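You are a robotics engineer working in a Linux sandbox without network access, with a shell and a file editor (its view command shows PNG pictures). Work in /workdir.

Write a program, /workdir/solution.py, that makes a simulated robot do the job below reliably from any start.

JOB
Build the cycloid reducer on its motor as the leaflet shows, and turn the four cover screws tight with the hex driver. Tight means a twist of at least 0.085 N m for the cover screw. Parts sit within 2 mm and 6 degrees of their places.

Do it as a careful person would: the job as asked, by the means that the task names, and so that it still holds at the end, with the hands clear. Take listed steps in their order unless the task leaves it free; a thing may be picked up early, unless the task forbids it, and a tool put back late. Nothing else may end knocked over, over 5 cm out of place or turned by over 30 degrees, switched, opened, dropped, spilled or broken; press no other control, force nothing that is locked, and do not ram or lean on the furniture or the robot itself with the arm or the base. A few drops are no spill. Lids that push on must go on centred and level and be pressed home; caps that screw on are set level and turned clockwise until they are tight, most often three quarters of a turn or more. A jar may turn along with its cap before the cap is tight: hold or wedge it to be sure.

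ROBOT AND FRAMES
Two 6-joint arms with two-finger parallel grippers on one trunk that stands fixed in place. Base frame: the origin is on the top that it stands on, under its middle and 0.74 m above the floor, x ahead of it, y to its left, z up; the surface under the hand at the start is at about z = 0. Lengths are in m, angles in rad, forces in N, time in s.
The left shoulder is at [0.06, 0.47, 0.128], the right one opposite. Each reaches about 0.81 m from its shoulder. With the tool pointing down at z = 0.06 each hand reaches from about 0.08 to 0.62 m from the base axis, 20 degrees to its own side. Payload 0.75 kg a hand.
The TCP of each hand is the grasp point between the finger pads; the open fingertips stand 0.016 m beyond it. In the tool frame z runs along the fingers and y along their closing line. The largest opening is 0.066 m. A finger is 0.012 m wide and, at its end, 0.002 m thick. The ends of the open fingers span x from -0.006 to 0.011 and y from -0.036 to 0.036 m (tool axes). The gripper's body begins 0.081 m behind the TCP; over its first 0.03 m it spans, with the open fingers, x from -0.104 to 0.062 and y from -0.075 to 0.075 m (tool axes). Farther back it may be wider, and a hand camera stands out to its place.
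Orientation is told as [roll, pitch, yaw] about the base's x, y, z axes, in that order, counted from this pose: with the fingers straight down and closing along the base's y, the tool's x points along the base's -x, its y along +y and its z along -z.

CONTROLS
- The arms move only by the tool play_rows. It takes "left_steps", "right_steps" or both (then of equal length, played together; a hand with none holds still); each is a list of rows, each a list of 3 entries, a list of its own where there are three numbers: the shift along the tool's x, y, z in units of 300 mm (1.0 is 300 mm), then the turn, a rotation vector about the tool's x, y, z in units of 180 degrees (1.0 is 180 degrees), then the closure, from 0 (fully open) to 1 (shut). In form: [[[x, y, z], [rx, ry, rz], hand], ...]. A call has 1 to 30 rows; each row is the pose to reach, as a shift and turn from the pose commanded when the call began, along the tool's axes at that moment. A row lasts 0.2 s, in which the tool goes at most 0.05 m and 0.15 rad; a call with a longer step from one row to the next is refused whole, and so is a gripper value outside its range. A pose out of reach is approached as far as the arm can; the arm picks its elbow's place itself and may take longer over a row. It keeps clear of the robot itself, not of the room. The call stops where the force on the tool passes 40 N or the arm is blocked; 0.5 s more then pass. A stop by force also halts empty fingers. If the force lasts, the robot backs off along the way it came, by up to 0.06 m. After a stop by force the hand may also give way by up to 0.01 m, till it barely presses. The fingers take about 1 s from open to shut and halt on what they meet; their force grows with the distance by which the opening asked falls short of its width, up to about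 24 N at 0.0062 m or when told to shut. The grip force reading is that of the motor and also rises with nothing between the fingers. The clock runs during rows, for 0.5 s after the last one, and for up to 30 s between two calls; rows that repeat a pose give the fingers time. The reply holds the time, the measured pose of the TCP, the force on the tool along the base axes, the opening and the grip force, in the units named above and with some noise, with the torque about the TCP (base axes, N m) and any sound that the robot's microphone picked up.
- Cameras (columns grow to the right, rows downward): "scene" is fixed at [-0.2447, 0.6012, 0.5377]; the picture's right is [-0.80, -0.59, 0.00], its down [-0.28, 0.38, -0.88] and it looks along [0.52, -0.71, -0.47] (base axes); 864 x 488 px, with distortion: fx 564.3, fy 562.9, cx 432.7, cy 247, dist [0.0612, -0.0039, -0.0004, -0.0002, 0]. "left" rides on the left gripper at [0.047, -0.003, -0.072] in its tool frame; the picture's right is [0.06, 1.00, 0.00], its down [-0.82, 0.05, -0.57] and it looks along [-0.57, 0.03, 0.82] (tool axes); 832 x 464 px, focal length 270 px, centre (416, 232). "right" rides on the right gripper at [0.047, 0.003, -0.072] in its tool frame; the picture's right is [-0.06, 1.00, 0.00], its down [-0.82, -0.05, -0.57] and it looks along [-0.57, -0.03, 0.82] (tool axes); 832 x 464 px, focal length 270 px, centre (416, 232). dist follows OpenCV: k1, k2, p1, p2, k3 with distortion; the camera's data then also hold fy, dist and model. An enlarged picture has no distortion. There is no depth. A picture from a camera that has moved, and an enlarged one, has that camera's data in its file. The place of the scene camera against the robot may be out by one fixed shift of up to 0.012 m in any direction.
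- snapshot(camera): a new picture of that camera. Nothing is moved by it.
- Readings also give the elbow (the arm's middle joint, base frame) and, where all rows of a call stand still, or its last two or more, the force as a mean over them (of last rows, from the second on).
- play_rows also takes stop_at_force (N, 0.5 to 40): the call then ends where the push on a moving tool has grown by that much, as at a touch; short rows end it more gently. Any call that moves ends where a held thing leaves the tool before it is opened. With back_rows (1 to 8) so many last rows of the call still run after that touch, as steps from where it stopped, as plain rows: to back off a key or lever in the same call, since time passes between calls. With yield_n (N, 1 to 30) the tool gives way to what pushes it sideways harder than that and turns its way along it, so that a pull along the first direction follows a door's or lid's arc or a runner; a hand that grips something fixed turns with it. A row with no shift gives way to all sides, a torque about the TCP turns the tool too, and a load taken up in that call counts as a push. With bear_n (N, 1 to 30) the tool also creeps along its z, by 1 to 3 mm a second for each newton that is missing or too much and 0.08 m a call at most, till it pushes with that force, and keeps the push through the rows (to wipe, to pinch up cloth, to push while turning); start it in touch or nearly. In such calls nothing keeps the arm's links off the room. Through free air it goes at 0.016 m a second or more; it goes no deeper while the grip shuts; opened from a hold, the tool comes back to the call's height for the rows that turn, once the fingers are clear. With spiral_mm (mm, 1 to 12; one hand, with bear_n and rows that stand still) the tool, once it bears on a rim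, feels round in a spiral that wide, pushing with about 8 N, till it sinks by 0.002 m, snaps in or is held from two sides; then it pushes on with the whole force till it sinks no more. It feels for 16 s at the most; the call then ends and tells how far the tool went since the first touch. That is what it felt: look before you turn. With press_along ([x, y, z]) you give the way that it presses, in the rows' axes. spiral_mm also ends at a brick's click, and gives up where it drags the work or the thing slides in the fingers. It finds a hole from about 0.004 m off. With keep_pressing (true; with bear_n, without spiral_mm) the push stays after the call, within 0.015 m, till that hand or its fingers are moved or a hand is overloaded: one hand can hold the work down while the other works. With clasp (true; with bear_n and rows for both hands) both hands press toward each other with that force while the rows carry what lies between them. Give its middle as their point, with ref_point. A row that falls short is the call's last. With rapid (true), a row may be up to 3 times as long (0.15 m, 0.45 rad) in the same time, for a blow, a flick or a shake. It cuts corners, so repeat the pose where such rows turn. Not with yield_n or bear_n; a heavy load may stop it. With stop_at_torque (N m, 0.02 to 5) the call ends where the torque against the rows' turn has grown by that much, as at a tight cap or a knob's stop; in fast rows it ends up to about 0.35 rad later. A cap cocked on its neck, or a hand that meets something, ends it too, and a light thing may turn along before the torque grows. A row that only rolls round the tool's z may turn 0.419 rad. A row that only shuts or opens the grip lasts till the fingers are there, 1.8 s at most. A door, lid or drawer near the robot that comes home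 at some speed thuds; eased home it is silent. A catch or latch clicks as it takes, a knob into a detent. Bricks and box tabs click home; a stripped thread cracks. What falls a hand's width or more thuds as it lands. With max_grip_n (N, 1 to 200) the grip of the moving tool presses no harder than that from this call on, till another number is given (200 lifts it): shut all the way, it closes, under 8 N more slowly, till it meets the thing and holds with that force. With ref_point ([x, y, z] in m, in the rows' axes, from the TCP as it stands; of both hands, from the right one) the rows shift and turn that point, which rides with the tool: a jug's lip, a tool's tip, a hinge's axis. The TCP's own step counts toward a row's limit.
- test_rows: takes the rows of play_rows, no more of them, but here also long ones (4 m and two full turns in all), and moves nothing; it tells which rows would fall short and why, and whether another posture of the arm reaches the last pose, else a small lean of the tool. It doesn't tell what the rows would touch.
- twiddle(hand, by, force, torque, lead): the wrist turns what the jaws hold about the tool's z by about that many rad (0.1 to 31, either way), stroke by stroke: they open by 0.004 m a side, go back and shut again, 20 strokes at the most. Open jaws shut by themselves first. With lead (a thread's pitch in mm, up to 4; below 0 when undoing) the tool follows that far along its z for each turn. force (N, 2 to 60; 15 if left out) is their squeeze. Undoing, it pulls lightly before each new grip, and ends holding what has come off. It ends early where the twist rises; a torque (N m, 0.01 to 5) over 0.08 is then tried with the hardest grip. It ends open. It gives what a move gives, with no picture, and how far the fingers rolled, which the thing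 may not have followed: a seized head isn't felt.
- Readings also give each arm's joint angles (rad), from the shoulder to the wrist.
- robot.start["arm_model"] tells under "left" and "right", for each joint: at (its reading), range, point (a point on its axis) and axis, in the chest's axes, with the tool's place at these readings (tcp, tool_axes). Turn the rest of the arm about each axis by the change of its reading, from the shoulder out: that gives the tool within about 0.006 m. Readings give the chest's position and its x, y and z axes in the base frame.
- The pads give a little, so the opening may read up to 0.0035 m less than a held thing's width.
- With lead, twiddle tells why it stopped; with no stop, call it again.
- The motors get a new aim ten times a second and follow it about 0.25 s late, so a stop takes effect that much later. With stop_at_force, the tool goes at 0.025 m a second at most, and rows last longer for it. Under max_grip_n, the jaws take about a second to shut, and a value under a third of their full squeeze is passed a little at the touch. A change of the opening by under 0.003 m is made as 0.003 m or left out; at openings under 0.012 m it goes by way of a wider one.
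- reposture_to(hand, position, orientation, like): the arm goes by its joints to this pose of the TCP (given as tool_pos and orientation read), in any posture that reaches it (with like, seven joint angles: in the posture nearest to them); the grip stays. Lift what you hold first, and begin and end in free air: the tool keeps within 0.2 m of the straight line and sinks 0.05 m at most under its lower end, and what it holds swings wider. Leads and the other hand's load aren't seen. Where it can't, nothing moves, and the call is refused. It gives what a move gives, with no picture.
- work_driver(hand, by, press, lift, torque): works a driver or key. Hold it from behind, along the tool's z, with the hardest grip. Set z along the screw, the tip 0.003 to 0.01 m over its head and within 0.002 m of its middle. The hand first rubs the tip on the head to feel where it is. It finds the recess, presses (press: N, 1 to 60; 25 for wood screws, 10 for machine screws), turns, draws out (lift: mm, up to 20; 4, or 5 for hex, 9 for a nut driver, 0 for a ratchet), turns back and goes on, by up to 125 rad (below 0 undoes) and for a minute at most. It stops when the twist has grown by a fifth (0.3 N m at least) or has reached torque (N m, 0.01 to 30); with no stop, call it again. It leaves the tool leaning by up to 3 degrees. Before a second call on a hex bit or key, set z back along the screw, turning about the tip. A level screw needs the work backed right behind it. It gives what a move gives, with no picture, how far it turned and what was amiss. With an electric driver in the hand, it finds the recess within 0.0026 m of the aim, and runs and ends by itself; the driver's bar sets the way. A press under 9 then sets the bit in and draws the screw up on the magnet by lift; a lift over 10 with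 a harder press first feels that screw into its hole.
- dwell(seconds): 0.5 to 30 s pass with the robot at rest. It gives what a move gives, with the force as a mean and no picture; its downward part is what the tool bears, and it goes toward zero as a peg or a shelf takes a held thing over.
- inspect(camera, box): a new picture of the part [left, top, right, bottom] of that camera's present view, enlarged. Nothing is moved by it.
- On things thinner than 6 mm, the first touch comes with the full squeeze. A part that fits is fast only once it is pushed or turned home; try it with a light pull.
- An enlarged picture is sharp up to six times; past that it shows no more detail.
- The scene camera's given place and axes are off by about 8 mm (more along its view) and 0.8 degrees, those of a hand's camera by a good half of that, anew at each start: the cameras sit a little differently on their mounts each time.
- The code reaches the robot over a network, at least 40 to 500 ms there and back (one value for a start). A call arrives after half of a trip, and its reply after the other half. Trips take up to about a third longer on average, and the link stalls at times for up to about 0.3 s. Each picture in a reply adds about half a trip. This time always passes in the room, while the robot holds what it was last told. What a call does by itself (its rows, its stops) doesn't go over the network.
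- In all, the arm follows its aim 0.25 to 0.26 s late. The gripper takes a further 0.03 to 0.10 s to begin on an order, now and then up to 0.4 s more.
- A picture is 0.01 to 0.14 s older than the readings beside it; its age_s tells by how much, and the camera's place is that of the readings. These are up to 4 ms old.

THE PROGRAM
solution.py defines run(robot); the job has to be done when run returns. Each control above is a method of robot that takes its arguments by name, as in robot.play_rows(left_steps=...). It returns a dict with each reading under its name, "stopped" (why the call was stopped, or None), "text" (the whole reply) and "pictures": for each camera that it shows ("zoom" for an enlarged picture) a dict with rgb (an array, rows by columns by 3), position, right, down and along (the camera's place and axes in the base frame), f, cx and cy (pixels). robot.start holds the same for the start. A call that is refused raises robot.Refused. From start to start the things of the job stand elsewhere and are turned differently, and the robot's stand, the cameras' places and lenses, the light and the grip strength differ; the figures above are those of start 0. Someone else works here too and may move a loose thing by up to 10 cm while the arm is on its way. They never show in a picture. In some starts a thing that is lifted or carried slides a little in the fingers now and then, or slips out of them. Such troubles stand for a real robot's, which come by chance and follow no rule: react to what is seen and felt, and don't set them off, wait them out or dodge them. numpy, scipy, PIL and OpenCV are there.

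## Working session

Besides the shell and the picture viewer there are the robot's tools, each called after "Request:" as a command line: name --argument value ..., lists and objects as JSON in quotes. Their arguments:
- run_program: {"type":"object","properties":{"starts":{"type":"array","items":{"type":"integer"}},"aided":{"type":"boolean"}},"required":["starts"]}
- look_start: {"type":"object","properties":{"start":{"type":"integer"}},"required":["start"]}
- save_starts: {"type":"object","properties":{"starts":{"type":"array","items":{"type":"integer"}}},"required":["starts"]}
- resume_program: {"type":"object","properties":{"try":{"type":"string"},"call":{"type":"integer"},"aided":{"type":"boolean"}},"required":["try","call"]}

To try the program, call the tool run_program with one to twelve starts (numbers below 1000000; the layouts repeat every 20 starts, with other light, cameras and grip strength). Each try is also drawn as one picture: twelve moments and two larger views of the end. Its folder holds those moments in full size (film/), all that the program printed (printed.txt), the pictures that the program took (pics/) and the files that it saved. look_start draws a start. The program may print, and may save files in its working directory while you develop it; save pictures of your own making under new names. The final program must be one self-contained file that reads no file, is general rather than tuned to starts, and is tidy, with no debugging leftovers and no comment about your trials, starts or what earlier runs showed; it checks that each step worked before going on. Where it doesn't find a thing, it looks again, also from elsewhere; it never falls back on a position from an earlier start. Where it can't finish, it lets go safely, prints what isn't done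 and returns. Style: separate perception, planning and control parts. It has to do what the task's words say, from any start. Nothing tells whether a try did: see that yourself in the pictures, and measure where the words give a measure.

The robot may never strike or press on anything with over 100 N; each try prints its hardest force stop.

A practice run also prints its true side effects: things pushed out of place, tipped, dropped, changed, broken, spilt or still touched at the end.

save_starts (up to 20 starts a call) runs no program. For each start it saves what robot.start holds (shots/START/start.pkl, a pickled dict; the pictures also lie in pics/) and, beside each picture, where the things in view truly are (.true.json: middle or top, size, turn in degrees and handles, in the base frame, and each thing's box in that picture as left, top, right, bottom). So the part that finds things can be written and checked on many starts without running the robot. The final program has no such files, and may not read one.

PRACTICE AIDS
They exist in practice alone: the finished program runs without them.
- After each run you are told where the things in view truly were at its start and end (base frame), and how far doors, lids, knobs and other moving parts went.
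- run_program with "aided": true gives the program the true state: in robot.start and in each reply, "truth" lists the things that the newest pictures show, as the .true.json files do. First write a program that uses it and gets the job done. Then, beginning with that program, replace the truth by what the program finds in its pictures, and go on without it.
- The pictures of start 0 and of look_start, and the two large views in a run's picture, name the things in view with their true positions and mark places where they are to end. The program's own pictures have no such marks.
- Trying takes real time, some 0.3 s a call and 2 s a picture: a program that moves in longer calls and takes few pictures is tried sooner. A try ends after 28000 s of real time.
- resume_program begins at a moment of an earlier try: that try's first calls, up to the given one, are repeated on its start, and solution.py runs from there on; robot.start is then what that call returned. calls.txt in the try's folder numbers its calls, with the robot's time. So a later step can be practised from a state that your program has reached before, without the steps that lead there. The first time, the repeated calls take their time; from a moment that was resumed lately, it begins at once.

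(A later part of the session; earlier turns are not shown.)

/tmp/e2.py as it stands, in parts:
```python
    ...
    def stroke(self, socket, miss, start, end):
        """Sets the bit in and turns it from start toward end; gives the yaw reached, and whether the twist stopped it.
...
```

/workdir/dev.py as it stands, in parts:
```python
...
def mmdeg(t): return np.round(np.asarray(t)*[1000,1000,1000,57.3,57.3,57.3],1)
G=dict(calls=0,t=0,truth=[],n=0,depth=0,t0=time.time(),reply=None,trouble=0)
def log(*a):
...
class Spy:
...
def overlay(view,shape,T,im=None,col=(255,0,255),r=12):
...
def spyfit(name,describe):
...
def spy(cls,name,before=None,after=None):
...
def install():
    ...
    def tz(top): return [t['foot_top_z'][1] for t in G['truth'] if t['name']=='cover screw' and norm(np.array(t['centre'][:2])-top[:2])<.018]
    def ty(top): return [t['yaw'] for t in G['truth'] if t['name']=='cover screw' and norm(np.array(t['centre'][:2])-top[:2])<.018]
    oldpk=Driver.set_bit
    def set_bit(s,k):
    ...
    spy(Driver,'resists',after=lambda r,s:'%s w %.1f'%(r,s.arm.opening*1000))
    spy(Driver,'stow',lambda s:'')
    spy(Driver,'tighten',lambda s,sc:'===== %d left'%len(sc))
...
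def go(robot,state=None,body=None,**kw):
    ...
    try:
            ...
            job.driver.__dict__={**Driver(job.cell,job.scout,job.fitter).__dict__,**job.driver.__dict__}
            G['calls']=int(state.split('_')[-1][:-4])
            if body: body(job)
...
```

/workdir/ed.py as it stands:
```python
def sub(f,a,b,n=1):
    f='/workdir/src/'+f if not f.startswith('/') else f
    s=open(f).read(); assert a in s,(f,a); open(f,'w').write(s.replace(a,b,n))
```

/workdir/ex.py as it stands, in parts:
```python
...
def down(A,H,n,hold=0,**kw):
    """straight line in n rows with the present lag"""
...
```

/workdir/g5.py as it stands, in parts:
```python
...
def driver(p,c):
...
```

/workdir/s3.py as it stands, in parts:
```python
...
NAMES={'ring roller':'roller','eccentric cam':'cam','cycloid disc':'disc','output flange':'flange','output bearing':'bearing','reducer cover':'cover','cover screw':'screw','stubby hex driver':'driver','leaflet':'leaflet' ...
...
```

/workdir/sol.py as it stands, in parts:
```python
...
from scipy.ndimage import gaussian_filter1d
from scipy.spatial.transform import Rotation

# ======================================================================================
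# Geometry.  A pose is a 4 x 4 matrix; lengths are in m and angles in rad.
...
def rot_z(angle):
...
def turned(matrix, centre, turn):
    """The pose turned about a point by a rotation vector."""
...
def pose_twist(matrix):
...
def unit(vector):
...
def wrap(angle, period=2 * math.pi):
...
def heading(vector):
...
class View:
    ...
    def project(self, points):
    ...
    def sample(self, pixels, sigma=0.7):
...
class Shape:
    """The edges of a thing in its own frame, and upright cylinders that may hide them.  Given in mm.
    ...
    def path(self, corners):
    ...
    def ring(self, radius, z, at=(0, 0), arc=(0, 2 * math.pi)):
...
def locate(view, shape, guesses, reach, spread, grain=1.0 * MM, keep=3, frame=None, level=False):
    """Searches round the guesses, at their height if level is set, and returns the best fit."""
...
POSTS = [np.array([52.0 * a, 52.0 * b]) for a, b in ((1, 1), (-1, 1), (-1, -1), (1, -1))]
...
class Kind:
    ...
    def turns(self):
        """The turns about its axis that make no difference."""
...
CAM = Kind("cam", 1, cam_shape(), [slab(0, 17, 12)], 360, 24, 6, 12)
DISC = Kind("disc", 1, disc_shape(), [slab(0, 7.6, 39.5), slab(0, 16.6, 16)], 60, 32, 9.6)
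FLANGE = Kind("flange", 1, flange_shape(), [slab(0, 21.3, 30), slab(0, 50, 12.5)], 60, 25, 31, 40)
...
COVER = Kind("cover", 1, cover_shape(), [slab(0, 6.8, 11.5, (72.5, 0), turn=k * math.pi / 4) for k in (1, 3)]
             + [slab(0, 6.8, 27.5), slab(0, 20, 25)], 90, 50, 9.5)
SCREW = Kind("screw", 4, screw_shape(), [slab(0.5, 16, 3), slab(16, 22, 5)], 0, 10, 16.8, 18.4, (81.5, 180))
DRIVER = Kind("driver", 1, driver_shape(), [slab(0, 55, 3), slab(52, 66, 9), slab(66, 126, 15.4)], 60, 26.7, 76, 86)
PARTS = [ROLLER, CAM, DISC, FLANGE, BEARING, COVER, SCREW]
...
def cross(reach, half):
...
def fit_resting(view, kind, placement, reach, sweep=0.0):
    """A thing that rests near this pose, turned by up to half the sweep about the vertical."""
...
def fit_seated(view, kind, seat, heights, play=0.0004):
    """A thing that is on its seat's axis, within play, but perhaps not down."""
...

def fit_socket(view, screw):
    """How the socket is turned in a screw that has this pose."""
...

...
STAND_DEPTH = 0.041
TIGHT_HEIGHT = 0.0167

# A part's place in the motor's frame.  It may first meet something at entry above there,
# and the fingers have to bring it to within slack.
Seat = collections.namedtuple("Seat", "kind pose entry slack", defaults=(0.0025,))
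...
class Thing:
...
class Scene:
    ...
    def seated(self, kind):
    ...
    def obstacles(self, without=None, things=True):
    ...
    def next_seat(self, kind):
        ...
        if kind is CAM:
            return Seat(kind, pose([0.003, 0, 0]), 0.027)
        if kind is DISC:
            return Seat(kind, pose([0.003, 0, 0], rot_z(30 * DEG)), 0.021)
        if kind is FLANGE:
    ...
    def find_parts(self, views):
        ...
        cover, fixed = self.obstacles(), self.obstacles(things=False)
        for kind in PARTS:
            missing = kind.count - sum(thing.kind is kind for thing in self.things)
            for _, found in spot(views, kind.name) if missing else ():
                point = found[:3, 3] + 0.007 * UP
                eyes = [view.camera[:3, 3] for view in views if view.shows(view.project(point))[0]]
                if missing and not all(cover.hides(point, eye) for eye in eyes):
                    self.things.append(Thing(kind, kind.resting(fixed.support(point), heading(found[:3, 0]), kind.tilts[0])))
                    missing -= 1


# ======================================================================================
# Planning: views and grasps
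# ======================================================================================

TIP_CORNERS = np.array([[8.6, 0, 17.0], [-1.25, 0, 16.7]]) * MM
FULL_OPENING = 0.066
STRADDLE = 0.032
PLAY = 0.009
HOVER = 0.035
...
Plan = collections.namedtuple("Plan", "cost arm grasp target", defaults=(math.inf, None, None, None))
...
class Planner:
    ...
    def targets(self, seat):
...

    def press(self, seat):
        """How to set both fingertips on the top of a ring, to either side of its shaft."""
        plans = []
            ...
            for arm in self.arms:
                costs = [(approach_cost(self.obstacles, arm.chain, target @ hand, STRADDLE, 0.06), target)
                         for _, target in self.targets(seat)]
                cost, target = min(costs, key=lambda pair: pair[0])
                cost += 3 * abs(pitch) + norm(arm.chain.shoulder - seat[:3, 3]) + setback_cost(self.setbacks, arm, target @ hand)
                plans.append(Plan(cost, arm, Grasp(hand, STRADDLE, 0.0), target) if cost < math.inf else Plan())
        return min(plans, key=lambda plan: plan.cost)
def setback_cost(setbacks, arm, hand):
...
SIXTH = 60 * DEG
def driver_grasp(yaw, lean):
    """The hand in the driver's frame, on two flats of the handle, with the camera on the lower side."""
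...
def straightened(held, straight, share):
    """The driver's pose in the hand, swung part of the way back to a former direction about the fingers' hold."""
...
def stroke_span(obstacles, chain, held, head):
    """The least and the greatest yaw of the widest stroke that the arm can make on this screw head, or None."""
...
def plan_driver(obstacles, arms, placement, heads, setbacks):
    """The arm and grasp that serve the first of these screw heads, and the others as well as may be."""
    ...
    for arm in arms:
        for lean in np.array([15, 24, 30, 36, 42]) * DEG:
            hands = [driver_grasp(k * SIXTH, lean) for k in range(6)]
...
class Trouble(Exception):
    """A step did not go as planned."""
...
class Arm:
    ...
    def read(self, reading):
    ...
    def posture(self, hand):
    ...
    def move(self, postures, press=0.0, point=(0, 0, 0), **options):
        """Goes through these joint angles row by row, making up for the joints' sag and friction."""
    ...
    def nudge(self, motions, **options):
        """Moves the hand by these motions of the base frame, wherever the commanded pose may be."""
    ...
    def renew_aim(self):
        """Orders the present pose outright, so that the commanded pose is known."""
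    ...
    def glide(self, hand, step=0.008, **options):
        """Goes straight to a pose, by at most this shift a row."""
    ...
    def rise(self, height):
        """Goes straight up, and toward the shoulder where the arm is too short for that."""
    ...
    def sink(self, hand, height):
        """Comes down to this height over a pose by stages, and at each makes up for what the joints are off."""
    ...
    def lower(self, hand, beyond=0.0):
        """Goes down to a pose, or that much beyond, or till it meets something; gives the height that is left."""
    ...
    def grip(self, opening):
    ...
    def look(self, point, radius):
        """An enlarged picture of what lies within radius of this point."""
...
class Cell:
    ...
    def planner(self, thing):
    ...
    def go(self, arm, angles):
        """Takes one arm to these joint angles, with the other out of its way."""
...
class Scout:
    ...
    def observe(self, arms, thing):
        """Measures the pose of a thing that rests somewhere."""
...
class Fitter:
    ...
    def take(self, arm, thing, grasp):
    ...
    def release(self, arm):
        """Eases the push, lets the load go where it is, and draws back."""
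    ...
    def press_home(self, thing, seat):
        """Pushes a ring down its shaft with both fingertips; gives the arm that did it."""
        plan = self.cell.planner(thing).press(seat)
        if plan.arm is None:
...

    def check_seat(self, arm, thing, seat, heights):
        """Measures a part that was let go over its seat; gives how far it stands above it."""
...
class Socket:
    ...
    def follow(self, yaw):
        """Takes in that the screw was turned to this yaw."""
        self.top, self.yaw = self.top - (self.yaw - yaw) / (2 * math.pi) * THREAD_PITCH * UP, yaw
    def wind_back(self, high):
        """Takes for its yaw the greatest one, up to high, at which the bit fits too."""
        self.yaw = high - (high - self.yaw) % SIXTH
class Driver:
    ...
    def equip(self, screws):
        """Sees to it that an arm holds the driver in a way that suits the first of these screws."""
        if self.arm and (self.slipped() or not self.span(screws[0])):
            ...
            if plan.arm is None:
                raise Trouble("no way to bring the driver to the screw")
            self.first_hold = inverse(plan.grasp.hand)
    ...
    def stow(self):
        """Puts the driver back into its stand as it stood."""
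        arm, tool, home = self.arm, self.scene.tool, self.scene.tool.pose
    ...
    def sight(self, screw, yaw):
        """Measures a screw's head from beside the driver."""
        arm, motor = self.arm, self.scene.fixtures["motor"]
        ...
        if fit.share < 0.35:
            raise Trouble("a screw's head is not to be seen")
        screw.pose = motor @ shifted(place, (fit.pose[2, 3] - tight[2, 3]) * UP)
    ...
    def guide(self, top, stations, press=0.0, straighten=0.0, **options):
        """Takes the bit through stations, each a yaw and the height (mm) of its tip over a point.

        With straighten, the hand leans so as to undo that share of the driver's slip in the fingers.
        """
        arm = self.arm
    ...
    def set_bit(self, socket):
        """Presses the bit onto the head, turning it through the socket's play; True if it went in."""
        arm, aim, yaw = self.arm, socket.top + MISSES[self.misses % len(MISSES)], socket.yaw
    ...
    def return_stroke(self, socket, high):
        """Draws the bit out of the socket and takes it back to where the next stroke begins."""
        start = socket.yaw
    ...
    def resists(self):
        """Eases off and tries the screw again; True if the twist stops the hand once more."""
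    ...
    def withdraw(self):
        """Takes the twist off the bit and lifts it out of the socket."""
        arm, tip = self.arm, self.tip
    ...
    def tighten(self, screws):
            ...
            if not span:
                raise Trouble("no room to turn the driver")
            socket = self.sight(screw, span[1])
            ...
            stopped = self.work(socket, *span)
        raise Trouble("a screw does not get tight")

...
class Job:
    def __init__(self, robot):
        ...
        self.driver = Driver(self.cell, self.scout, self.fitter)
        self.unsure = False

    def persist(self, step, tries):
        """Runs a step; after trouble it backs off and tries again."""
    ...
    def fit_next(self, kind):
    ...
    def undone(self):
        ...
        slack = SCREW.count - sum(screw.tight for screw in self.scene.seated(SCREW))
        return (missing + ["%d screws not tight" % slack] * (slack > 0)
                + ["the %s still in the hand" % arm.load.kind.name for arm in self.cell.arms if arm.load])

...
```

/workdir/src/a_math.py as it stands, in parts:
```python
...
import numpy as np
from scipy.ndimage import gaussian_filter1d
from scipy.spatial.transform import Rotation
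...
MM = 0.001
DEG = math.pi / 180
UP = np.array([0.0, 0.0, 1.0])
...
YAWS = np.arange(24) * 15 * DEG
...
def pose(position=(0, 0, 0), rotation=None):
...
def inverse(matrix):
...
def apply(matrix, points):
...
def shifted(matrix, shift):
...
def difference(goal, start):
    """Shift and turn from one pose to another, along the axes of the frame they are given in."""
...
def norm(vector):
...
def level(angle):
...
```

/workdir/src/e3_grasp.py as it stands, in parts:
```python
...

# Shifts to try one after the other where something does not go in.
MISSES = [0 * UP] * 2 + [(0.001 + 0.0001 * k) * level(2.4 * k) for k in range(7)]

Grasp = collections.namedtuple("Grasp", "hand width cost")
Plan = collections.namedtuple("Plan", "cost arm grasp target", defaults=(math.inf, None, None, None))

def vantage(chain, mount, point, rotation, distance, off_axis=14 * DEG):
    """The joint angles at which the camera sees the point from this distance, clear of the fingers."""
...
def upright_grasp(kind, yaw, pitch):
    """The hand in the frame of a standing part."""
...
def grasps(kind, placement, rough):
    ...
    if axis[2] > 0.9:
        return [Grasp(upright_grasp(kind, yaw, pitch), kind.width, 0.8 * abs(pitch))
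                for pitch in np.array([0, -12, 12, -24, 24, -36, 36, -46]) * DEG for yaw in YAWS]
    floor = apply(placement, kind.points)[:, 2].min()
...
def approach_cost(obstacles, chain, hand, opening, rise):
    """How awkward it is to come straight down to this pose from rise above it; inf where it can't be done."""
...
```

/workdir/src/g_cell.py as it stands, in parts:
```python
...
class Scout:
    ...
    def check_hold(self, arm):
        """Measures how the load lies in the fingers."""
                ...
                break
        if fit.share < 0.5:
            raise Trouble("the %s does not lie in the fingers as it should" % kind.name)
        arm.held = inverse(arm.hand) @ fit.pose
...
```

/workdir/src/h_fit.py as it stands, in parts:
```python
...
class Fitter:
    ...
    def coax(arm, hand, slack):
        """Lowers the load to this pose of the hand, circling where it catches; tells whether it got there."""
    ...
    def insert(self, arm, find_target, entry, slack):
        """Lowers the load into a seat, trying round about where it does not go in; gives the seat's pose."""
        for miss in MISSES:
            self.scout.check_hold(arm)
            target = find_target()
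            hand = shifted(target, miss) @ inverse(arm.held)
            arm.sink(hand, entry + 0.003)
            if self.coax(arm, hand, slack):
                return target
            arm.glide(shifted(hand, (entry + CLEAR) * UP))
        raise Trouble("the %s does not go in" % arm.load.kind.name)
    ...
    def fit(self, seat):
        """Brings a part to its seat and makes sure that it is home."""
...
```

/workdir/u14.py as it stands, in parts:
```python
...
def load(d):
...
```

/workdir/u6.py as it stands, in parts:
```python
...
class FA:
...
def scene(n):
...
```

```bash
cd /workdir && python3 - <<'E'
from ed import sub
sub('a_math.py','from scipy.ndimage import gaussian_filter1d','from scipy.ndimage import gaussian_filter, gaussian_filter1d')
sub('e3_grasp.py','''# Shifts to try one after the other where something does not go in.
MISSES = [0 * UP] * 2 + [(0.001 + 0.0001 * k) * level(2.4 * k) for k in range(7)]

''','')
sub('e3_grasp.py','''def vantage(chain''','''class Aim:
    """How far from where it was seen a hole is to be sought, judged by the tries so far.

    reach is how far off the hole's middle a try is still likely to go in.
    """

    STEP = 0.2 * MM
    SHIFTS = np.moveaxis(np.mgrid[-20:21, -20:21, :1][..., 0], 0, 2) * STEP

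    def __init__(self, reach):
        self.reach, self.belief = reach, self.near(0 * UP, 0.8 * MM)

    def near(self, shift, width):
        return np.exp(-0.5 * (np.linalg.norm((self.SHIFTS - shift)[..., :2], axis=2) / width) ** 2)

    @property
    def shift(self):
        return self.SHIFTS.reshape(-1, 3)[gaussian_filter(self.belief, self.reach / self.STEP).argmax()]

    def learn(self, shift, entered):
        chance = 0.8 * self.near(shift, self.reach)
        belief = self.belief * (chance + 0.01 if entered else 1 - chance)
        self.belief = gaussian_filter(belief / belief.sum(), 0.7)


def vantage(chain''')
sub('e3_grasp.py','''        return [Grasp(upright_grasp(kind, yaw, pitch), kind.width, 0.8 * abs(pitch))
                for pitch in np.array([0, -12, 12, -24, 24, -36, 36, -46]) * DEG for yaw in YAWS]''',
'''        pins_in_view = kind is FLANGE and not rough
        pitches = np.array([-24, -30, -36, -46] if pins_in_view else [0, -12, 12, -24, 24, -36, 36, -46]) * DEG
        return [Grasp(upright_grasp(kind, yaw, pitch), kind.width, 0.8 * abs(pitch)) for pitch in pitches for yaw in YAWS]''')
sub('g_cell.py','if fit.share < 0.5:\n            raise Trouble("the %s does not lie','if fit.share < (0.42 if kind is FLANGE else 0.5):\n            raise Trouble("the %s does not lie')
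sub('h_fit.py','''        for miss in MISSES:
            self.scout.check_hold(arm)
            target = find_target()
            hand = shifted(target, miss) @ inverse(arm.held)
            arm.sink(hand, entry + 0.003)
            if self.coax(arm, hand, slack):
                return target
''','''        aim = Aim(0.8 * MM)
        for _ in range(10):
            self.scout.check_hold(arm)
            target = find_target()
            hand = shifted(target, aim.shift) @ inverse(arm.held)
            arm.sink(hand, entry + 0.003)
            if self.coax(arm, hand, slack):
                return target
            aim.learn(aim.shift, False)
''')
E
python3 build.py; python3 - <<'E'
import sys; sys.path.insert(0,'/workdir')
from dev import *
for r in (.55,.8,1.0):
    a=Aim(r*MM);o=[]
    for k in range(20): o.append(a.shift[:2]*1000);a.learn(a.shift,False)
    print(r,' '.join('%.1f,%.1f'%tuple(x) for x in o))
import glob
for f in sorted(glob.glob('runs/05[35]_start7/fits/*seated_driver.pkl')):
    n,a,k,P,tr=pickle.load(open(f,'rb'));r=fit_resting(a[0],DRIVER,a[2],0.005,0.3);r0=fit_seated(*a);print(f,'%.2f %.2f'%(r0.share,r.share),mmdeg(difference(r.pose,a[2])))
E
grep -A12 "take right driver" runs/05[35]_start7/log.txt | grep -E "held_driver|resting_driver" | cut -c1-170; cat > u39.py <<'E'
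from u6 import *
arms=[FA('left'),FA('right')]
for n in range(20):
    S,M=scene(n);tool=[t for t in S.things if t.kind is DRIVER][0]
    S.things=[tool,Thing(COVER,M@pose([0,0,.026]),True)];ob=S.obstacles(tool);o=[]
    for p in POSTS:
        h=apply(M,[*p*MM,.042]);s=''
        for arm in arms:
          if approach_cost(ob,arm.chain,tool.pose@driver_grasp(0,.5),.035,.07)<99 or any(approach_cost(ob,arm.chain,tool.pose@driver_grasp(k*SIXTH,l*DEG),.035,.07)<99 for k in range(6) for l in (15,30,39)):
            s+=arm.side[0]
            for l in (15,30,35,39,42):
                sp=stroke_span(ob,arm.chain,inverse(driver_grasp(0,l*DEG)),h);s+='%d'%((sp[1]-sp[0])//SIXTH if sp else 0)
        o.append(s)
    print(n,np.round(tool.pose[:2,3],2),*o,flush=True)
E
python3 u39.py
```

```text
0.55 0.0,0.0 0.0,0.0 0.0,-0.6 0.0,0.8 -1.0,0.0 1.0,0.0 0.0,-1.0 0.4,1.0 -1.0,0.6 1.0,-0.6 -1.0,-0.8 1.2,0.8 -0.6,1.2 0.4,-1.4 -1.4,-0.2 1.4,-0.2 0.4,1.6 -0.8,-1.4 -1.4,1.0 1.2,-1.2
0.8 0.0,0.0 0.0,0.0 0.0,0.0 -0.4,-0.4 0.6,0.8 0.8,-0.8 -1.0,0.6 -0.6,-1.2 1.2,0.6 -0.6,1.4 -1.6,-0.4 1.2,-1.0 0.6,1.4 -0.2,-1.6 -1.6,0.8 1.8,0.0 -1.4,-1.2 0.0,1.8 1.0,-1.6 1.8,1.0
1.0 0.0,0.0 0.0,0.0 0.0,0.0 0.0,0.0 -0.2,-0.2 0.6,0.8 0.0,-1.2 -1.2,0.8 1.4,-0.2 -1.4,-0.8 0.2,1.6 1.0,-1.4 -1.6,0.8 1.6,0.8 -0.8,-1.8 -0.2,2.0 1.8,-1.0 -2.0,-0.4 1.6,1.4 0.2,-2.2
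runs/053_start7/fits/156_seated_driver.pkl 0.70 0.68 [-0.5  0.8 -0.   0.4  0.1  0.9]
runs/055_start7/fits/279_seated_driver.pkl 0.65 0.64 [-0.3  0.4  0.3  0.1  0.1  0. ]
runs/055_start7/fits/388_seated_driver.pkl 0.25 0.57 [-0.1  0.3 -0.2 -0.4  1.4 -5.4]
runs/055_start7/fits/474_seated_driver.pkl 0.19 0.68 [-1.2 -0.6  0.1  0.8 -0.4  0.2]
runs/053_start7/log.txt-[719 998s]   117_resting_driver 0.70/307 [-0.4  0.7 -0.5  0.3  0.2  0.1] true-err [-4.8 -2.2 -0.7] tilt 0 0.1s
runs/053_start7/log.txt-[747 1030s]  118_held_driver 0.70/618 [ 0.4 -0.5 -0.3 -0.1 -1.6 -0.9] true-err [-5.2 -2.8 -0.3] tilt 1 0.1s
runs/053_start7/log.txt-[750 1039s]  119_held_driver 0.76/617 [ 0.  -0.   0.   0.1  0.   0.2] true-err [-3.4 -2.3  0.4] tilt 1 0.1s
runs/053_start7/log.txt-[757 1044s]   122_held_driver 0.66/618 [ 0.1 -0.1 -0.  -0.2 -0.1 -0.4] true-err [-3.6 -2.1  0.2] tilt 1 0.1s
runs/053_start7/log.txt-[1011 1520s]   158_resting_driver 0.73/301 [-0.6  0.4 -0.3  0.4  0.1  0. ] true-err [-5.1 -2.  -0.8] tilt 0 0.1s
runs/053_start7/log.txt-[1039 1552s]  159_held_driver 0.71/621 [ 0.6 -0.8 -0.4 -0.5 -1.  -0.1] true-err [-4.3 -2.7 -1. ] tilt 1 0.1s
runs/053_start7/log.txt-[1042 1561s]  160_held_driver 0.75/624 [ 0.1 -0.1  0.   0.1  0.2 -0.4] true-err [-3.  -2.6 -0.2] tilt 1 0.1s
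runs/053_start7/log.txt-[1049 1566s]   163_held_driver 0.67/623 [ 0.  -0.  -0.1 -0.1 -0.1 -0.3] true-err [-3.6 -2.3 -0.3] tilt 1 0.1s
runs/055_start7/log.txt-[719 998s]   117_resting_driver 0.66/307 [-0.6  0.8 -0.5  0.3  0.1 -0. ] true-err [-5.1 -2.1 -0.9] tilt 0 0.1s
runs/055_start7/log.txt-[745 1027s]  118_held_driver 0.69/626 [ 0.6 -0.3 -0.1  0.  -1.7 -0.4] true-err [-5.  -2.6 -0.6] tilt 1 0.1s
runs/055_start7/log.txt-[748 1035s]  119_held_driver 0.76/630 [ 0.   0.  -0.1  0.1 -0.1  0.3] true-err [-3.6 -3.3 -0.1] tilt 1 0.1s
runs/055_start7/log.txt-[756 1044s]  122_held_driver 0.70/628 [ 0.1 -0.1  0.3 -0.6 -0.1  0.1] true-err [-3.1 -1.8 -0.1] tilt 1 0.1s
runs/055_start7/log.txt-[759 1050s]  123_held_driver 0.73/631 [0.  0.1 0.1 0.7 0.1 0.2] true-err [-3.8 -2.5 -0. ] tilt 0 0.1s
runs/055_start7/log.txt-[1466 2040s]   281_resting_driver 0.71/311 [-0.   0.3 -0.3  0.  -0.2 -0.1] true-err [-4.6 -2.1 -0.7] tilt 0 0.1s
runs/055_start7/log.txt-[1492 2069s]  282_held_driver 0.61/625 [-0.  -0.6 -0.1  0.8  1.5 -0.1] true-err [-4.6 -2.7 -0.4] tilt 1 0.1s
runs/055_start7/log.txt-[1494 2073s]  283_held_driver 0.75/623 [ 0.   0.  -0.1  0.   0.  -0. ] true-err [-4.2 -2.3 -0.3] tilt 1 0.1s
runs/055_start7/log.txt-[1502 2081s]  286_held_driver 0.72/625 [-0.  -0.2  0.2 -0.9  0.  -0.2] true-err [-3.9 -2.4 -0.7] tilt 1 0.1s
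runs/055_start7/log.txt-[1505 2086s]  287_held_driver 0.72/628 [-0.1  0.2 -0.1  1.5  0.6  0.2] true-err [-3.8 -3.1  0.1] tilt 0 0.1s
runs/055_start7/log.txt-[1895 2623s]   390_resting_driver 0.65/302 [ 0.7  1.1 -1.3 -0.3  0.1 -0.2] true-err [-3.7 -2.2 -0.6] tilt 2 0.1s
runs/055_start7/log.txt-[1920 2653s]  391_held_driver 0.62/628 [-0.2 -0.1  0.8 -0.   1.1 -0.5] true-err [-5.1 -2.6 -0.3] tilt 2 0.1s
runs/055_start7/log.txt-[1922 2658s]  392_held_driver 0.74/628 [-0.  -0.  -0.1  0.  -0.   0.2] true-err [-3.7 -2.8  0.1] tilt 1 0.1s
runs/055_start7/log.txt-[1930 2667s]  395_held_driver 0.61/628 [-0.3 -0.2  0.6 -0.7  0.9  0.3] true-err [-3.5 -3.  -0.1] tilt 1 0.1s
runs/055_start7/log.txt-[1933 2672s]  396_held_driver 0.72/628 [-0.1  0.4  0.1  1.8  0.4 -0.1] true-err [-4.  -2.7 -0.5] tilt 1 0.1s
runs/055_start7/log.txt-[2269 3144s]   476_resting_driver 0.74/318 [-0.1  0.4 -0.6  0.1  0.1 -0.2] true-err [-4.3 -2.9 -0.8] tilt 0 0.1s
runs/055_start7/log.txt-[2295 3174s]  477_held_driver 0.69/632 [-0.  -0.2  0.  -0.3 -1.   0.4] true-err [-5.  -2.3 -0.7] tilt 1 0.1s
runs/055_start7/log.txt-[2297 3179s]  478_held_driver 0.74/633 [ 0.1 -0.1 -0.2  0.1  0.1 -0.5] true-err [-4.1 -2.5  0.1] tilt 1 0.1s
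runs/055_start7/log.txt-[2305 3186s]  481_held_driver 0.67/631 [-0.   0.1  0.3  0.6  0.  -0. ] true-err [-3.6 -2.6 -0.2] tilt 1 0.1s
runs/055_start7/log.txt-[2308 3193s]  482_held_driver 0.74/633 [-0.  -0.  -0.1 -0.   0.   0.1] true-err [-3.6 -2.6  0. ] tilt 1 0.1s
0 [ 0.28 -0.3 ] r43333 r22222 r43333 r44441
1 [ 0.23 -0.16] l22222r12222 l44433r00001 l44441r01111 l43333r32222
2 [ 0.33 -0.25] r22222 r01111 r12222 r43333
3 [ 0.28 -0.2 ] r22222 r00111 r01122 r43333
4 [ 0.28 -0.25] r43333 r01122 r22222 r44333
5 [ 0.34 -0.25] r22222 r01111 r12222 r43333
6 [ 0.28 -0.25] r43333 r01122 r22222 r44333
7 [ 0.28 -0.2 ] r22222 r00111 r01122 r43333
8 [ 0.23 -0.25] r43333 r12222 r32222 r44443
9 [ 0.33 -0.25] r22222 r01111 r12222 r43333
10 [ 0.28 -0.3 ] r43333 r22222 r43333 r44441
11 [ 0.28 -0.2 ] r22222 r00111 r01122 r43333
12 [ 0.33 -0.25] r22222 r01111 r12222 r43333
13 [ 0.28 -0.2 ] r22222 r00111 r01122 r43333
14 [ 0.28 -0.3 ] r43333 r22222 r43333 r44441
15 [ 0.23 -0.26] r43333 r12222 r32222 r44443
16 [ 0.33 -0.15] l01122r01111 l33333r00000 l44433r00001 l32222r12222
17 [ 0.24 -0.21] r33332 r01111 r12222 r43333
18 [ 0.28 -0.25] r43333 r01122 r22222 r44333
19 [ 0.28 -0.25] r43333 r01122 r22222 r44333
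```

```bash
cd /workdir && cat > src/i_drive.py <<'E'
# ======================================================================================
# Control: driving the screws
# ======================================================================================

THREAD_PITCH = 1.0 * MM
SOCKET_DEPTH = 3.6 * MM
SOCKET_PLAY = 4 * DEG
LEAD_IN = 7 * DEG
TIGHT_TORQUE = 0.1


class Socket:
    """The socket in a screw's head: where its rim is, the yaw at which the bit fits, and how far it has yet to sink."""

    def __init__(self, top, yaw, left):
        self.top, self.yaw, self.left = top, yaw, left

    @property
    def nearly_down(self):
        return self.left < 0.0017

    def follow(self, yaw):
        """Takes in that the screw was turned to this yaw."""
        sunk = (self.yaw - yaw) / (2 * math.pi) * THREAD_PITCH
        self.top, self.yaw, self.left = self.top - sunk * UP, yaw, self.left - sunk

    def wind_back(self, high):
        """Takes for its yaw the greatest one, up to high, at which the bit fits too."""
        self.yaw = high - (high - self.yaw) % SIXTH


class Driver:
    """Works the hex driver stroke by stroke.  first_hold is how it lay in the hand when it was taken."""

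    def __init__(self, cell, scout, fitter):
        self.cell, self.scene, self.scout, self.fitter = cell, cell.scene, scout, fitter
        self.first_hold, self.aim = None, None

    @property
    def arm(self):
        return next((arm for arm in self.cell.arms if arm.load and arm.load.kind is DRIVER), None)

    @property
    def tip(self):
        return apply(self.arm.hand, self.arm.held[:3, 3])

    def hand_for(self, tip, yaw):
        return pose(tip, rot_z(yaw)) @ inverse(self.arm.held)

    def slipped(self):
        moved = pose_twist(inverse(self.first_hold) @ self.arm.held)
        return norm(moved[3:]) > 8 * DEG or abs(moved[2]) > 0.007

    def span(self, screw):
        return stroke_span(self.scene.obstacles(self.scene.tool), self.arm.chain, self.arm.held, screw.top)

    def guide(self, top, stations, press=0.0, straighten=0.0, **options):
        """Takes the bit through stations, each a yaw and the height (mm) of its tip over a point.

        With straighten, the hand leans so as to undo that share of the driver's slip in the fingers.
        """
        arm = self.arm
        grasp = inverse(straightened(arm.held, self.first_hold, straighten))
        arm.move([arm.posture(pose(top + height * MM * UP, rot_z(yaw)) @ grasp) for yaw, height in stations],
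                 press, arm.held[:3, 3], **options)

    def go_beside(self, point, yaw):
        """Brings the bit next to a point, so that the camera has a free view of it."""
        arm, hand = self.arm, self.hand_for(point, yaw)
        ahead = unit((point - apply(hand, arm.mount[:3, 3])) * (1, 1, 0))
        self.cell.go(arm, arm.posture(shifted(hand, 0.022 * UP - 0.03 * ahead + 0.014 * np.cross(UP, ahead))))
        self.scout.check_hold(arm)

    def poise(self, point, yaw):
        """Brings the bit's tip exactly over a point, and close to it."""
        self.arm.sink(self.hand_for(point, yaw), 0.004)
        self.arm.sought = self.arm.angles

    def equip(self, screws):
        """Sees to it that an arm holds the driver in a way that suits the first of these screws."""
        if self.arm and (self.slipped() or not self.span(screws[0])):
            self.stow()
        if not self.arm:
            tool, heads, arms = self.scene.tool, [screw.top for screw in screws], self.cell.arms
            self.scout.observe(sorted(arms, key=lambda arm: norm(arm.chain.shoulder - tool.middle)), tool)
            plan = plan_driver(self.scene.obstacles(tool), arms, tool.pose, heads, self.cell.setbacks)
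            if plan.arm is None:
                raise Trouble("no way to bring the driver to the screw")
            self.first_hold = inverse(plan.grasp.hand)
            self.fitter.take(plan.arm, tool, plan.grasp)
            self.scout.check_hold(plan.arm)
            self.first_hold = plan.arm.held

    def enter_stand(self, mouth, yaw):
        """Sets the bit down on the stand till it finds the hole; gives where that is."""
        arm, aim = self.arm, Aim(0.55 * MM)
        self.cell.go(arm, arm.posture(self.hand_for(mouth + 0.016 * UP, yaw)))
        for _ in range(20):
            shift = aim.shift
            self.poise(mouth + shift, yaw)
            self.guide(mouth + shift, [(yaw, z) for z in (3, 2, 1, 0, -1, -2, -3, -4, -5, -5)])
            if self.tip[2] < mouth[2] - 0.0025:
                return mouth + shift
            aim.learn((shift + self.tip - mouth) / 2, False)
            self.guide(mouth + shift, [(yaw, z) for z in (-1, 3, 7, 11, 16)])
            self.scout.check_hold(arm)
        raise Trouble("the bit does not find the hole in the stand")

    def stow(self):
        """Puts the driver back into its stand as it stood."""
        arm, tool = self.arm, self.scene.tool
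        mouth, yaw = apply(tool.pose, STAND_DEPTH * UP), heading(tool.pose[:3, 0])
        self.go_beside(mouth, yaw)
        fit = fit_hole(arm.look(mouth, 0.02), mouth)
        foot = self.enter_stand(fit.pose[:3, 3] if fit.share > 0.6 else mouth, yaw) - STAND_DEPTH * UP
        if arm.lower(self.hand_for(foot, yaw)) > 0.005:
            raise Trouble("the driver does not go down in its stand")
        self.fitter.release(arm)
        fit = fit_resting(arm.look(tool.middle, DRIVER.size + 0.012), DRIVER, pose(foot, rot_z(yaw)), 0.005, 0.3)
        if fit.share < 0.35:
            raise Trouble("the driver is not to be seen in its stand")
        tool.pose = pose(foot, rot_z(heading(fit.pose[:3, 0])))

    def sight(self, screw, yaw):
        """Measures a screw's head from beside the driver."""
        arm, motor = self.arm, self.scene.fixtures["motor"]
        self.go_beside(screw.top, yaw)
        place = pose([*apply(inverse(motor), screw.top)[:2], TIGHT_HEIGHT])
        tight = self.scout.sight(arm, place)
        view = arm.look(screw.top, 0.02)
        fit = fit_seated(view, SCREW, tight, np.arange(0, 0.008, 0.0015))
        if fit.share < 0.35:
            raise Trouble("a screw's head is not to be seen")
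        left = fit.pose[2, 3] - tight[2, 3]
        screw.pose = motor @ shifted(place, left * UP)
        return Socket(apply(fit.pose, SCREW.height * UP), heading(fit_socket(view, fit.pose).pose[:3, 0]), left)

    def set_bit(self, socket):
        """Presses the bit onto the head, turning it through the socket's play; True if it went in."""
        shift, yaw = self.aim.shift, socket.yaw
        self.poise(socket.top + shift, yaw + LEAD_IN)
        stations = [(yaw + LEAD_IN, z) for z in (3, 1, -1, -2, -2)] + [(yaw + a * DEG, -2) for a in (5, 3, 1, -1, -2)]
        self.guide(socket.top + shift, stations, np.r_[0, 0, 0, 3, 7, [10] * 5])
        felt = self.tip - socket.top
        entered = felt[2] < -0.6 * SOCKET_DEPTH
        self.aim.learn((shift + felt) / 2, entered)
        if entered:
            socket.top = socket.top + 0.4 * (felt[2] + SOCKET_DEPTH) * UP
        else:
            socket.follow(yaw - SOCKET_PLAY)
        return entered

    def resisted(self, opening, move, *args):
        """Makes a turning move; True if the twist stopped the hand or forced the fingers from this opening."""
        try:
            move(*args, stop_at_torque=TIGHT_TORQUE)
        except Stopped as stop:
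            if "torque" not in str(stop):
                raise
            return True
        return abs(self.arm.opening - opening) > 0.00025

    def turn(self, socket, end, opening):
        """Turns the screw clockwise, by short steps near the end of its thread; True as soon as it resists."""
        start, (step, row) = socket.yaw - 2 * DEG, (0.3, 0.07) if socket.nearly_down else (6, 0.125)
        marks = np.linspace(start, end, math.ceil((start - end) / step) + 1)
        for high, low in zip(marks, marks[1:]):
            stations = [(yaw, -2) for yaw in np.linspace(high, low, math.ceil((high - low) / row) + 1)[1:]]
            socket.follow(low + SOCKET_PLAY)
            if self.resisted(opening, self.guide, socket.top + self.aim.shift, stations, 6, 0.5):
                return True
        return False

    def still_resists(self, opening):
        """Eases off and tries the screw again."""
        arm, tip = self.arm, self.tip
        arm.nudge([turned(pose(-0.002 * UP), tip, a * DEG * UP) for a in (3, 6, 6)])
        steps = [turned(pose(), tip, -a * DEG * UP) for a in range(2, 15, 2)]
        return any(self.resisted(opening, arm.nudge, steps) for _ in range(2))

    def withdraw(self):
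        """Takes the twist off the bit and lifts it out of the socket."""
        arm, tip = self.arm, self.tip
        arm.nudge([turned(pose(z * MM * UP), tip, 8 * DEG * UP) for z in (0, 0, 0, 4, 8, 12, 18, 26, 35)])
        arm.renew_aim()
        self.scout.check_hold(arm)

    def return_stroke(self, socket, high):
        """Draws the bit out of the socket and takes it back to where the next stroke begins."""
        start = socket.yaw
        socket.wind_back(high)
        back = np.linspace(start, socket.yaw + LEAD_IN, math.ceil((socket.yaw - start) / 0.135) + 2)
        stations = [(start, z) for z in (-2, -2, 2, 6, 10, 14)] + [(yaw, 15) for yaw in back]
        self.guide(socket.top + self.aim.shift, stations, np.r_[4, np.zeros(len(stations) - 1)])
        self.scout.check_hold(self.arm)

    def work(self, socket, low, high):
        """Makes strokes between these yaws for as long as that goes well; True once the screw holds fast."""
        arm, misses = self.arm, 0
        socket.wind_back(high)
        self.cell.go(arm, arm.posture(self.hand_for(socket.top + 0.016 * UP, socket.yaw + LEAD_IN)))
        for _ in range(45):
            opening = arm.opening
            misses = 0 if self.set_bit(socket) else misses + 1
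            if not misses and self.turn(socket, low, opening):
                fast = self.still_resists(opening)
                self.withdraw()
                return fast
            self.return_stroke(socket, high)
            if misses == 2 or self.slipped():
                break
        return False

    def tighten(self, screws):
        """Turns the first of these screws till it holds fast and its head is seen to be down."""
        screw, self.aim = screws[0], Aim(0.8 * MM)
        for _ in range(30):
            self.equip(screws)
            span = self.span(screw)
            if not span:
                raise Trouble("no room to turn the driver")
            if self.work(self.sight(screw, span[1]), *span) and self.sight(screw, span[1]).nearly_down:
                screw.tight = True
                return
        raise Trouble("a screw does not get tight")


E
python3 - <<'E'
from ed import sub
sub('e4_drive.py','[15, 24, 30, 36, 42]','[15, 24, 30, 35, 39]')
sub('h_fit.py','Aim(0.8 * MM)','Aim(0.55 * MM)')
sub('c3_fit.py','''def fit_socket(''','''def fit_hole(view, mouth):
    """The mouth of the hole in the driver's stand, which is at about this point."""
    return locate(view, Shape(0.3).ring(3.4, 0), [pose(mouth)], 0.005, [0.003, 0.003, 0.0002] + [0.002] * 3, 0.3 * MM,
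                  level=True)


def cam_twist(view, seat):
    """By how much the cam is turned from this pose, going by where its red ends at the flat of its bore."""
    across, along = np.meshgrid(np.arange(-8.8, -5.6, 0.02) * MM, np.linspace(-2.8, 2.8, 15) * MM)
    colours = view.sample(view.project(apply(seat, np.dstack([across, along, np.full(along.shape, CAM.height)]))))
    fall = gaussian_filter1d(colours[..., 0] - colours[..., 1], 4, order=1)
    return -math.atan(theilslopes(across[0, fall.argmin(1)], along[:, 0])[0])


def fit_socket(''')
sub('a_math.py','from scipy.spatial.transform import Rotation\n','from scipy.spatial.transform import Rotation\nfrom scipy.stats import theilslopes\n')
sub('e3_grasp.py','''    def press(self, seat):
        """How to set both fingertips on the top of a ring, to either side of its shaft."""''','''    def press(self, targets, opening):
        """How to set both fingertips on the top of a ring, to either side of its shaft, in one of these poses."""''')
sub('e3_grasp.py','''                costs = [(approach_cost(self.obstacles, arm.chain, target @ hand, STRADDLE, 0.06), target)
                         for _, target in self.targets(seat)]''','''                costs = [(approach_cost(self.obstacles, arm.chain, target @ hand, opening, 0.06), target)
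                         for target in targets]''')
sub('e3_grasp.py','''                cost += 3 * abs(pitch) + norm(arm.chain.shoulder - seat[:3, 3]) + setback_cost(self.setbacks, arm, target @ hand)
                plans.append(Plan(cost, arm, Grasp(hand, STRADDLE, 0.0), target) if cost < math.inf else Plan())''','''                cost += 3 * abs(pitch) + norm(arm.chain.shoulder - target[:3, 3])
                cost += setback_cost(self.setbacks, arm, target @ hand)
                plans.append(Plan(cost, arm, Grasp(hand, opening, 0.0), target) if cost < math.inf else Plan())''')
sub('e3_grasp.py','STRADDLE = 0.032\n','')
sub('h_fit.py','plan = self.cell.planner(thing).press(seat)','plan = self.cell.planner(thing).press([seat @ turn for turn in thing.kind.turns()], 0.032)')
sub('h_fit.py','''    def check_seat(''','''    def true_cam(self):
        """Looks whether the disc has turned the cam on its shaft, and turns it back with the fingertips."""
        motor, cam = self.scene.fixtures["motor"], self.scene.seated(CAM)[0]
        plan = self.cell.planner(cam).press([motor @ CAM_SEAT @ pose(rotation=rot_z(turn)) for turn in (0, -0.4, 0.4)], 0.014)
        if plan.arm is None:
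            raise Trouble("no arm can reach the cam")
        arm, grasp = plan.arm, inverse(motor @ CAM_SEAT) @ plan.target @ plan.grasp.hand
        self.cell.go(arm, arm.posture(shifted(plan.target @ plan.grasp.hand, HOVER * UP)))
        arm.grip(plan.grasp.width)
        for _ in range(6):
            seat = self.scout.sight(arm, CAM_SEAT)
            twist = cam_twist(arm.look(apply(seat, CAM.height * UP), 0.015), seat)
            if abs(twist) < 3 * DEG:
                return
            hands = [seat @ pose(rotation=rot_z(share * twist)) @ grasp for share in (1, 1, 1, 0.75, 0.5, 0.25, 0, 0)]
            arm.sink(hands[0], 0.004)
            arm.glide(hands[0], 0.001)
            arm.move([arm.posture(hand) for hand in hands], 5, TIP_CORNERS.mean(0))
            arm.rise(HOVER)
        raise Trouble("the cam does not turn")

    def check_seat(''')
sub('e2_scene.py','''TIGHT_HEIGHT = 0.0167
''','''TIGHT_HEIGHT = 0.0167
CAM_SEAT = pose([0.003, 0, 0])
''')
sub('e2_scene.py','return Seat(kind, pose([0.003, 0, 0]), 0.027)','return Seat(kind, CAM_SEAT, 0.027)')
sub('e2_scene.py','return Seat(kind, pose([0.003, 0, 0], rot_z(30 * DEG)), 0.021)','return Seat(kind, CAM_SEAT @ pose(rotation=rot_z(30 * DEG)), 0.021)')
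sub('z_run.py','''        for kind in PARTS:
            while len(self.scene.seated(kind)) < kind.count:
                self.cell.setbacks.clear()
                self.persist(lambda: self.fit_next(kind), 10)
        screws = [screw for screw in self.scene.seated(SCREW) if not screw.tight]
        while screws:
''','''        for kind in PARTS:
            while len(self.scene.seated(kind)) < kind.count:
                self.cell.setbacks.clear()
                self.persist(lambda: self.fit_next(kind), 10)
            if kind is DISC and not self.scene.seated(FLANGE):
                with contextlib.suppress(Trouble):
                    self.persist(self.fitter.true_cam, 2)
                    self.cam_true = True
        screws = self.scene.seated(SCREW)
        screws = [screw for screw in screws[::2] + screws[1::2] if not screw.tight]
        while screws:
            self.cell.setbacks.clear()
''')
sub('z_run.py','self.unsure = False\n\n    def persist','self.unsure, self.cam_true = False, False\n\n    def persist')
sub('z_run.py','''(slack > 0)
''','''(slack > 0) + ["the cam not set true"] * (not self.cam_true)
''')
s=open('dev.py').read()
a=s.index('    oldpk=Driver.set_bit');b=s.index("    spy(Driver,'stow'")
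s=s[:a]+'''    def hd(s): return mmdeg(pose_twist(inverse(s.first_hold)@s.arm.held))
    oldpo=Driver.poise
    def poise(s,p,y):
        G['quiet']=1
        try: oldpo(s,p,y)
        finally: G['quiet']=0
        G['poised']=s.tip-p
    Driver.poise=poise
    oldpk=Driver.set_bit
    def set_bit(s,k):
        top=k.top;m=s.aim.shift;y0=k.yaw;r=oldpk(s,k)
        log('peck yaw %.0f (%s) aim %s poised %s tip %s %s left %.1f T %s held %s %s hy %.0f'%(y0/DEG,[round(wrap(y0-(y+30)*DEG,SIXTH)/DEG) for y in ty(top)],m[:2]*1000,G['poised'][:2]*1000,(s.tip-top)*1000,'in' if r else 'OUT',k.left*1000,tz(top),hd(s),tq(s.arm),heading(s.arm.hand[:3,1])/DEG));return r
    Driver.set_bit=set_bit
    def tq(A): return 'Q%.2f'%G['reply'][A.side+'_torque'][2]
    oldre=Driver.resisted
    def resisted(s,o,*a):
        r=oldre(s,o,*a);G.setdefault('steps',[]).append('%s/%.1f%s'%(tq(s.arm),(s.arm.opening-o)*1000,'!'*r));return r
    Driver.resisted=resisted
    spy(Driver,'turn',after=lambda r,s,k,e,o:'%.0f tip %s %s %s'%(e/DEG,(s.tip-k.top)*1000,'STOP'*r,' '.join(G.pop('steps',[]))))
    spy(Driver,'still_resists',after=lambda r,s,o:'%s %s'%(r,' '.join(G.pop('steps',[]))))
    spy(Driver,'sight',after=lambda r,s,sc,y:'left %.1f T %s'%(r.left*1000,tz(r.top)))
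    spy(Driver,'enter_stand',lambda s,m,y:'seen-rest %s'%((m-apply(s.scene.tool.pose,STAND_DEPTH*UP))*1000),lambda r,s,m,y:'shift %s tip %s hy %.0f'%((r-m)*1000,(s.tip-m)*1000,heading(s.arm.hand[:3,1])/DEG))
    spyfit('fit_hole',lambda v,m:(v,Shape(0.3).ring(3.4,0),pose(m),None))
    oldct=sol.cam_twist
    def cam_twist(v,seat):
        r=oldct(v,seat);G['n']+=1;fn='fits/%03d_camtwist'%G['n'];P=seat@pose(rotation=rot_z(r))
        cv2.imwrite(fn+'.jpg',overlay(v,CAM.shape,P));pickle.dump(('cam_twist',(v,seat),{},P,G['truth']),open(fn+'.pkl','wb'))
        log(fn[5:],'%.1f'%(r/DEG),'true',[wrap(t['yaw']+90,360) for t in G['truth'] if NAMES.get(t['name'])=='cam']);return r
    sol.cam_twist=cam_twist
'''+s[b:]
s=s.replace("            G['calls']=int(state","            job.__dict__.setdefault('cam_true',True)\n            G['calls']=int(state")
open('dev.py','w').write(s)
E
python3 build.py && python3 -c "import dev; dev.install()" && python3 -m pyflakes sol.py 2>/dev/null | head; ls runs/044_start16/*.pkl | tail -12 | tr '\n' ' '
cat > solution.py <<'E'
import sys; sys.path.insert(0,'/workdir'); import dev
def run(robot): dev.go(robot,state='/workdir/runs/044_start16/state_412.pkl',max_trouble=2,until=lambda j: len(j.scene.seated(dev.FLANGE))>0)
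E
```

```text
runs/044_start16/state_174.pkl runs/044_start16/state_218.pkl runs/044_start16/state_273.pkl runs/044_start16/state_308.pkl runs/044_start16/state_343.pkl runs/044_start16/state_378.pkl runs/044_start16/state_412.pkl runs/044_start16/state_448.pkl runs/044_start16/state_488.pkl runs/044_start16/state_523.pkl runs/044_start16/state_635.pkl runs/044_start16/state_70.pkl 
```

Request:
resume_program --try "044_start16" --call 412 --aided true

```text
start 16: the program ran to its end; ended at 832 s after 167 calls; force stops 0; side effects: none; picture: runs/056_start16/film.png
truly, at the start (base frame, m): ring roller middle [0.298, 0.286, 0.008], turned -166.0 degrees; ring roller middle [0.267, 0.397, 0.008], turned 29.0 degrees; ring roller middle [0.247, 0.438, 0.008], turned 48.0 degrees; ring roller middle [0.462, 0.224, 0.008], turned 119.0 degrees; ring roller middle [0.206, 0.466, 0.008], turned 140.0 degrees; ring roller middle [0.386, 0.189, 0.008], turned 130.0 degrees; ring roller middle [0.169, 0.081, 0.008], turned 41.0 degrees; eccentric cam middle [0.312, 0.225, 0.009], turned 43.0 degrees; cycloid disc middle [0.407, 0.297, 0.009], turned 110.0 degrees; output flange middle [0.425, -0.075, 0.025], turned -156.0 degrees; output bearing middle [0.151, -0.202, 0.006], turned 29.0 degrees; reducer cover middle [0.372, -0.286, 0.01], turned 97.0 degrees; cover screw middle [0.388, -0.177, 0.004], turned -137.0 degrees; cover screw middle [0.491, 0.175, 0.004], turned 63.0 degrees; cover screw middle [0.439, -0.15, 0.004], turned -11.0 degrees; stubby hex driver middle [0.335, -0.155, 0.067], turned -90.0 degrees
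truly, at the end (base frame, m): ring roller middle [0.389, 0.11, 0.068], turned 178.0 degrees; ring roller middle [0.351, 0.11, 0.068], turned -11.0 degrees; ring roller middle [0.327, 0.08, 0.068], turned 7.0 degrees; ring roller middle [0.37, 0.026, 0.068], turned 92.0 degrees; ring roller middle [0.335, 0.043, 0.068], turned 140.0 degrees; ring roller middle [0.404, 0.043, 0.068], turned 109.0 degrees; ring roller middle [0.413, 0.08, 0.068], turned 71.0 degrees; eccentric cam middle [0.37, 0.067, 0.069], turned -97.0 degrees; cycloid disc middle [0.37, 0.068, 0.069], turned 89.0 degrees; output flange middle [0.37, 0.07, 0.086], turned -154.0 degrees; output bearing middle [0.151, -0.202, 0.006], turned 29.0 degrees; reducer cover middle [0.372, -0.286, 0.01], turned 97.0 degrees; cover screw middle [0.388, -0.177, 0.004], turned -137.0 degrees; cover screw middle [0.491, 0.175, 0.004], turned 63.0 degrees; cover screw middle [0.246, 0.107, 0.004], turned -162.0 degrees; cover screw middle [0.439, -0.15, 0.004], turned -11.0 degrees
Trying again, since the cam does not turn
Trying again, since the cam does not turn
stopped by dev
calls 579 sim 832 real 679 troubles 2
```

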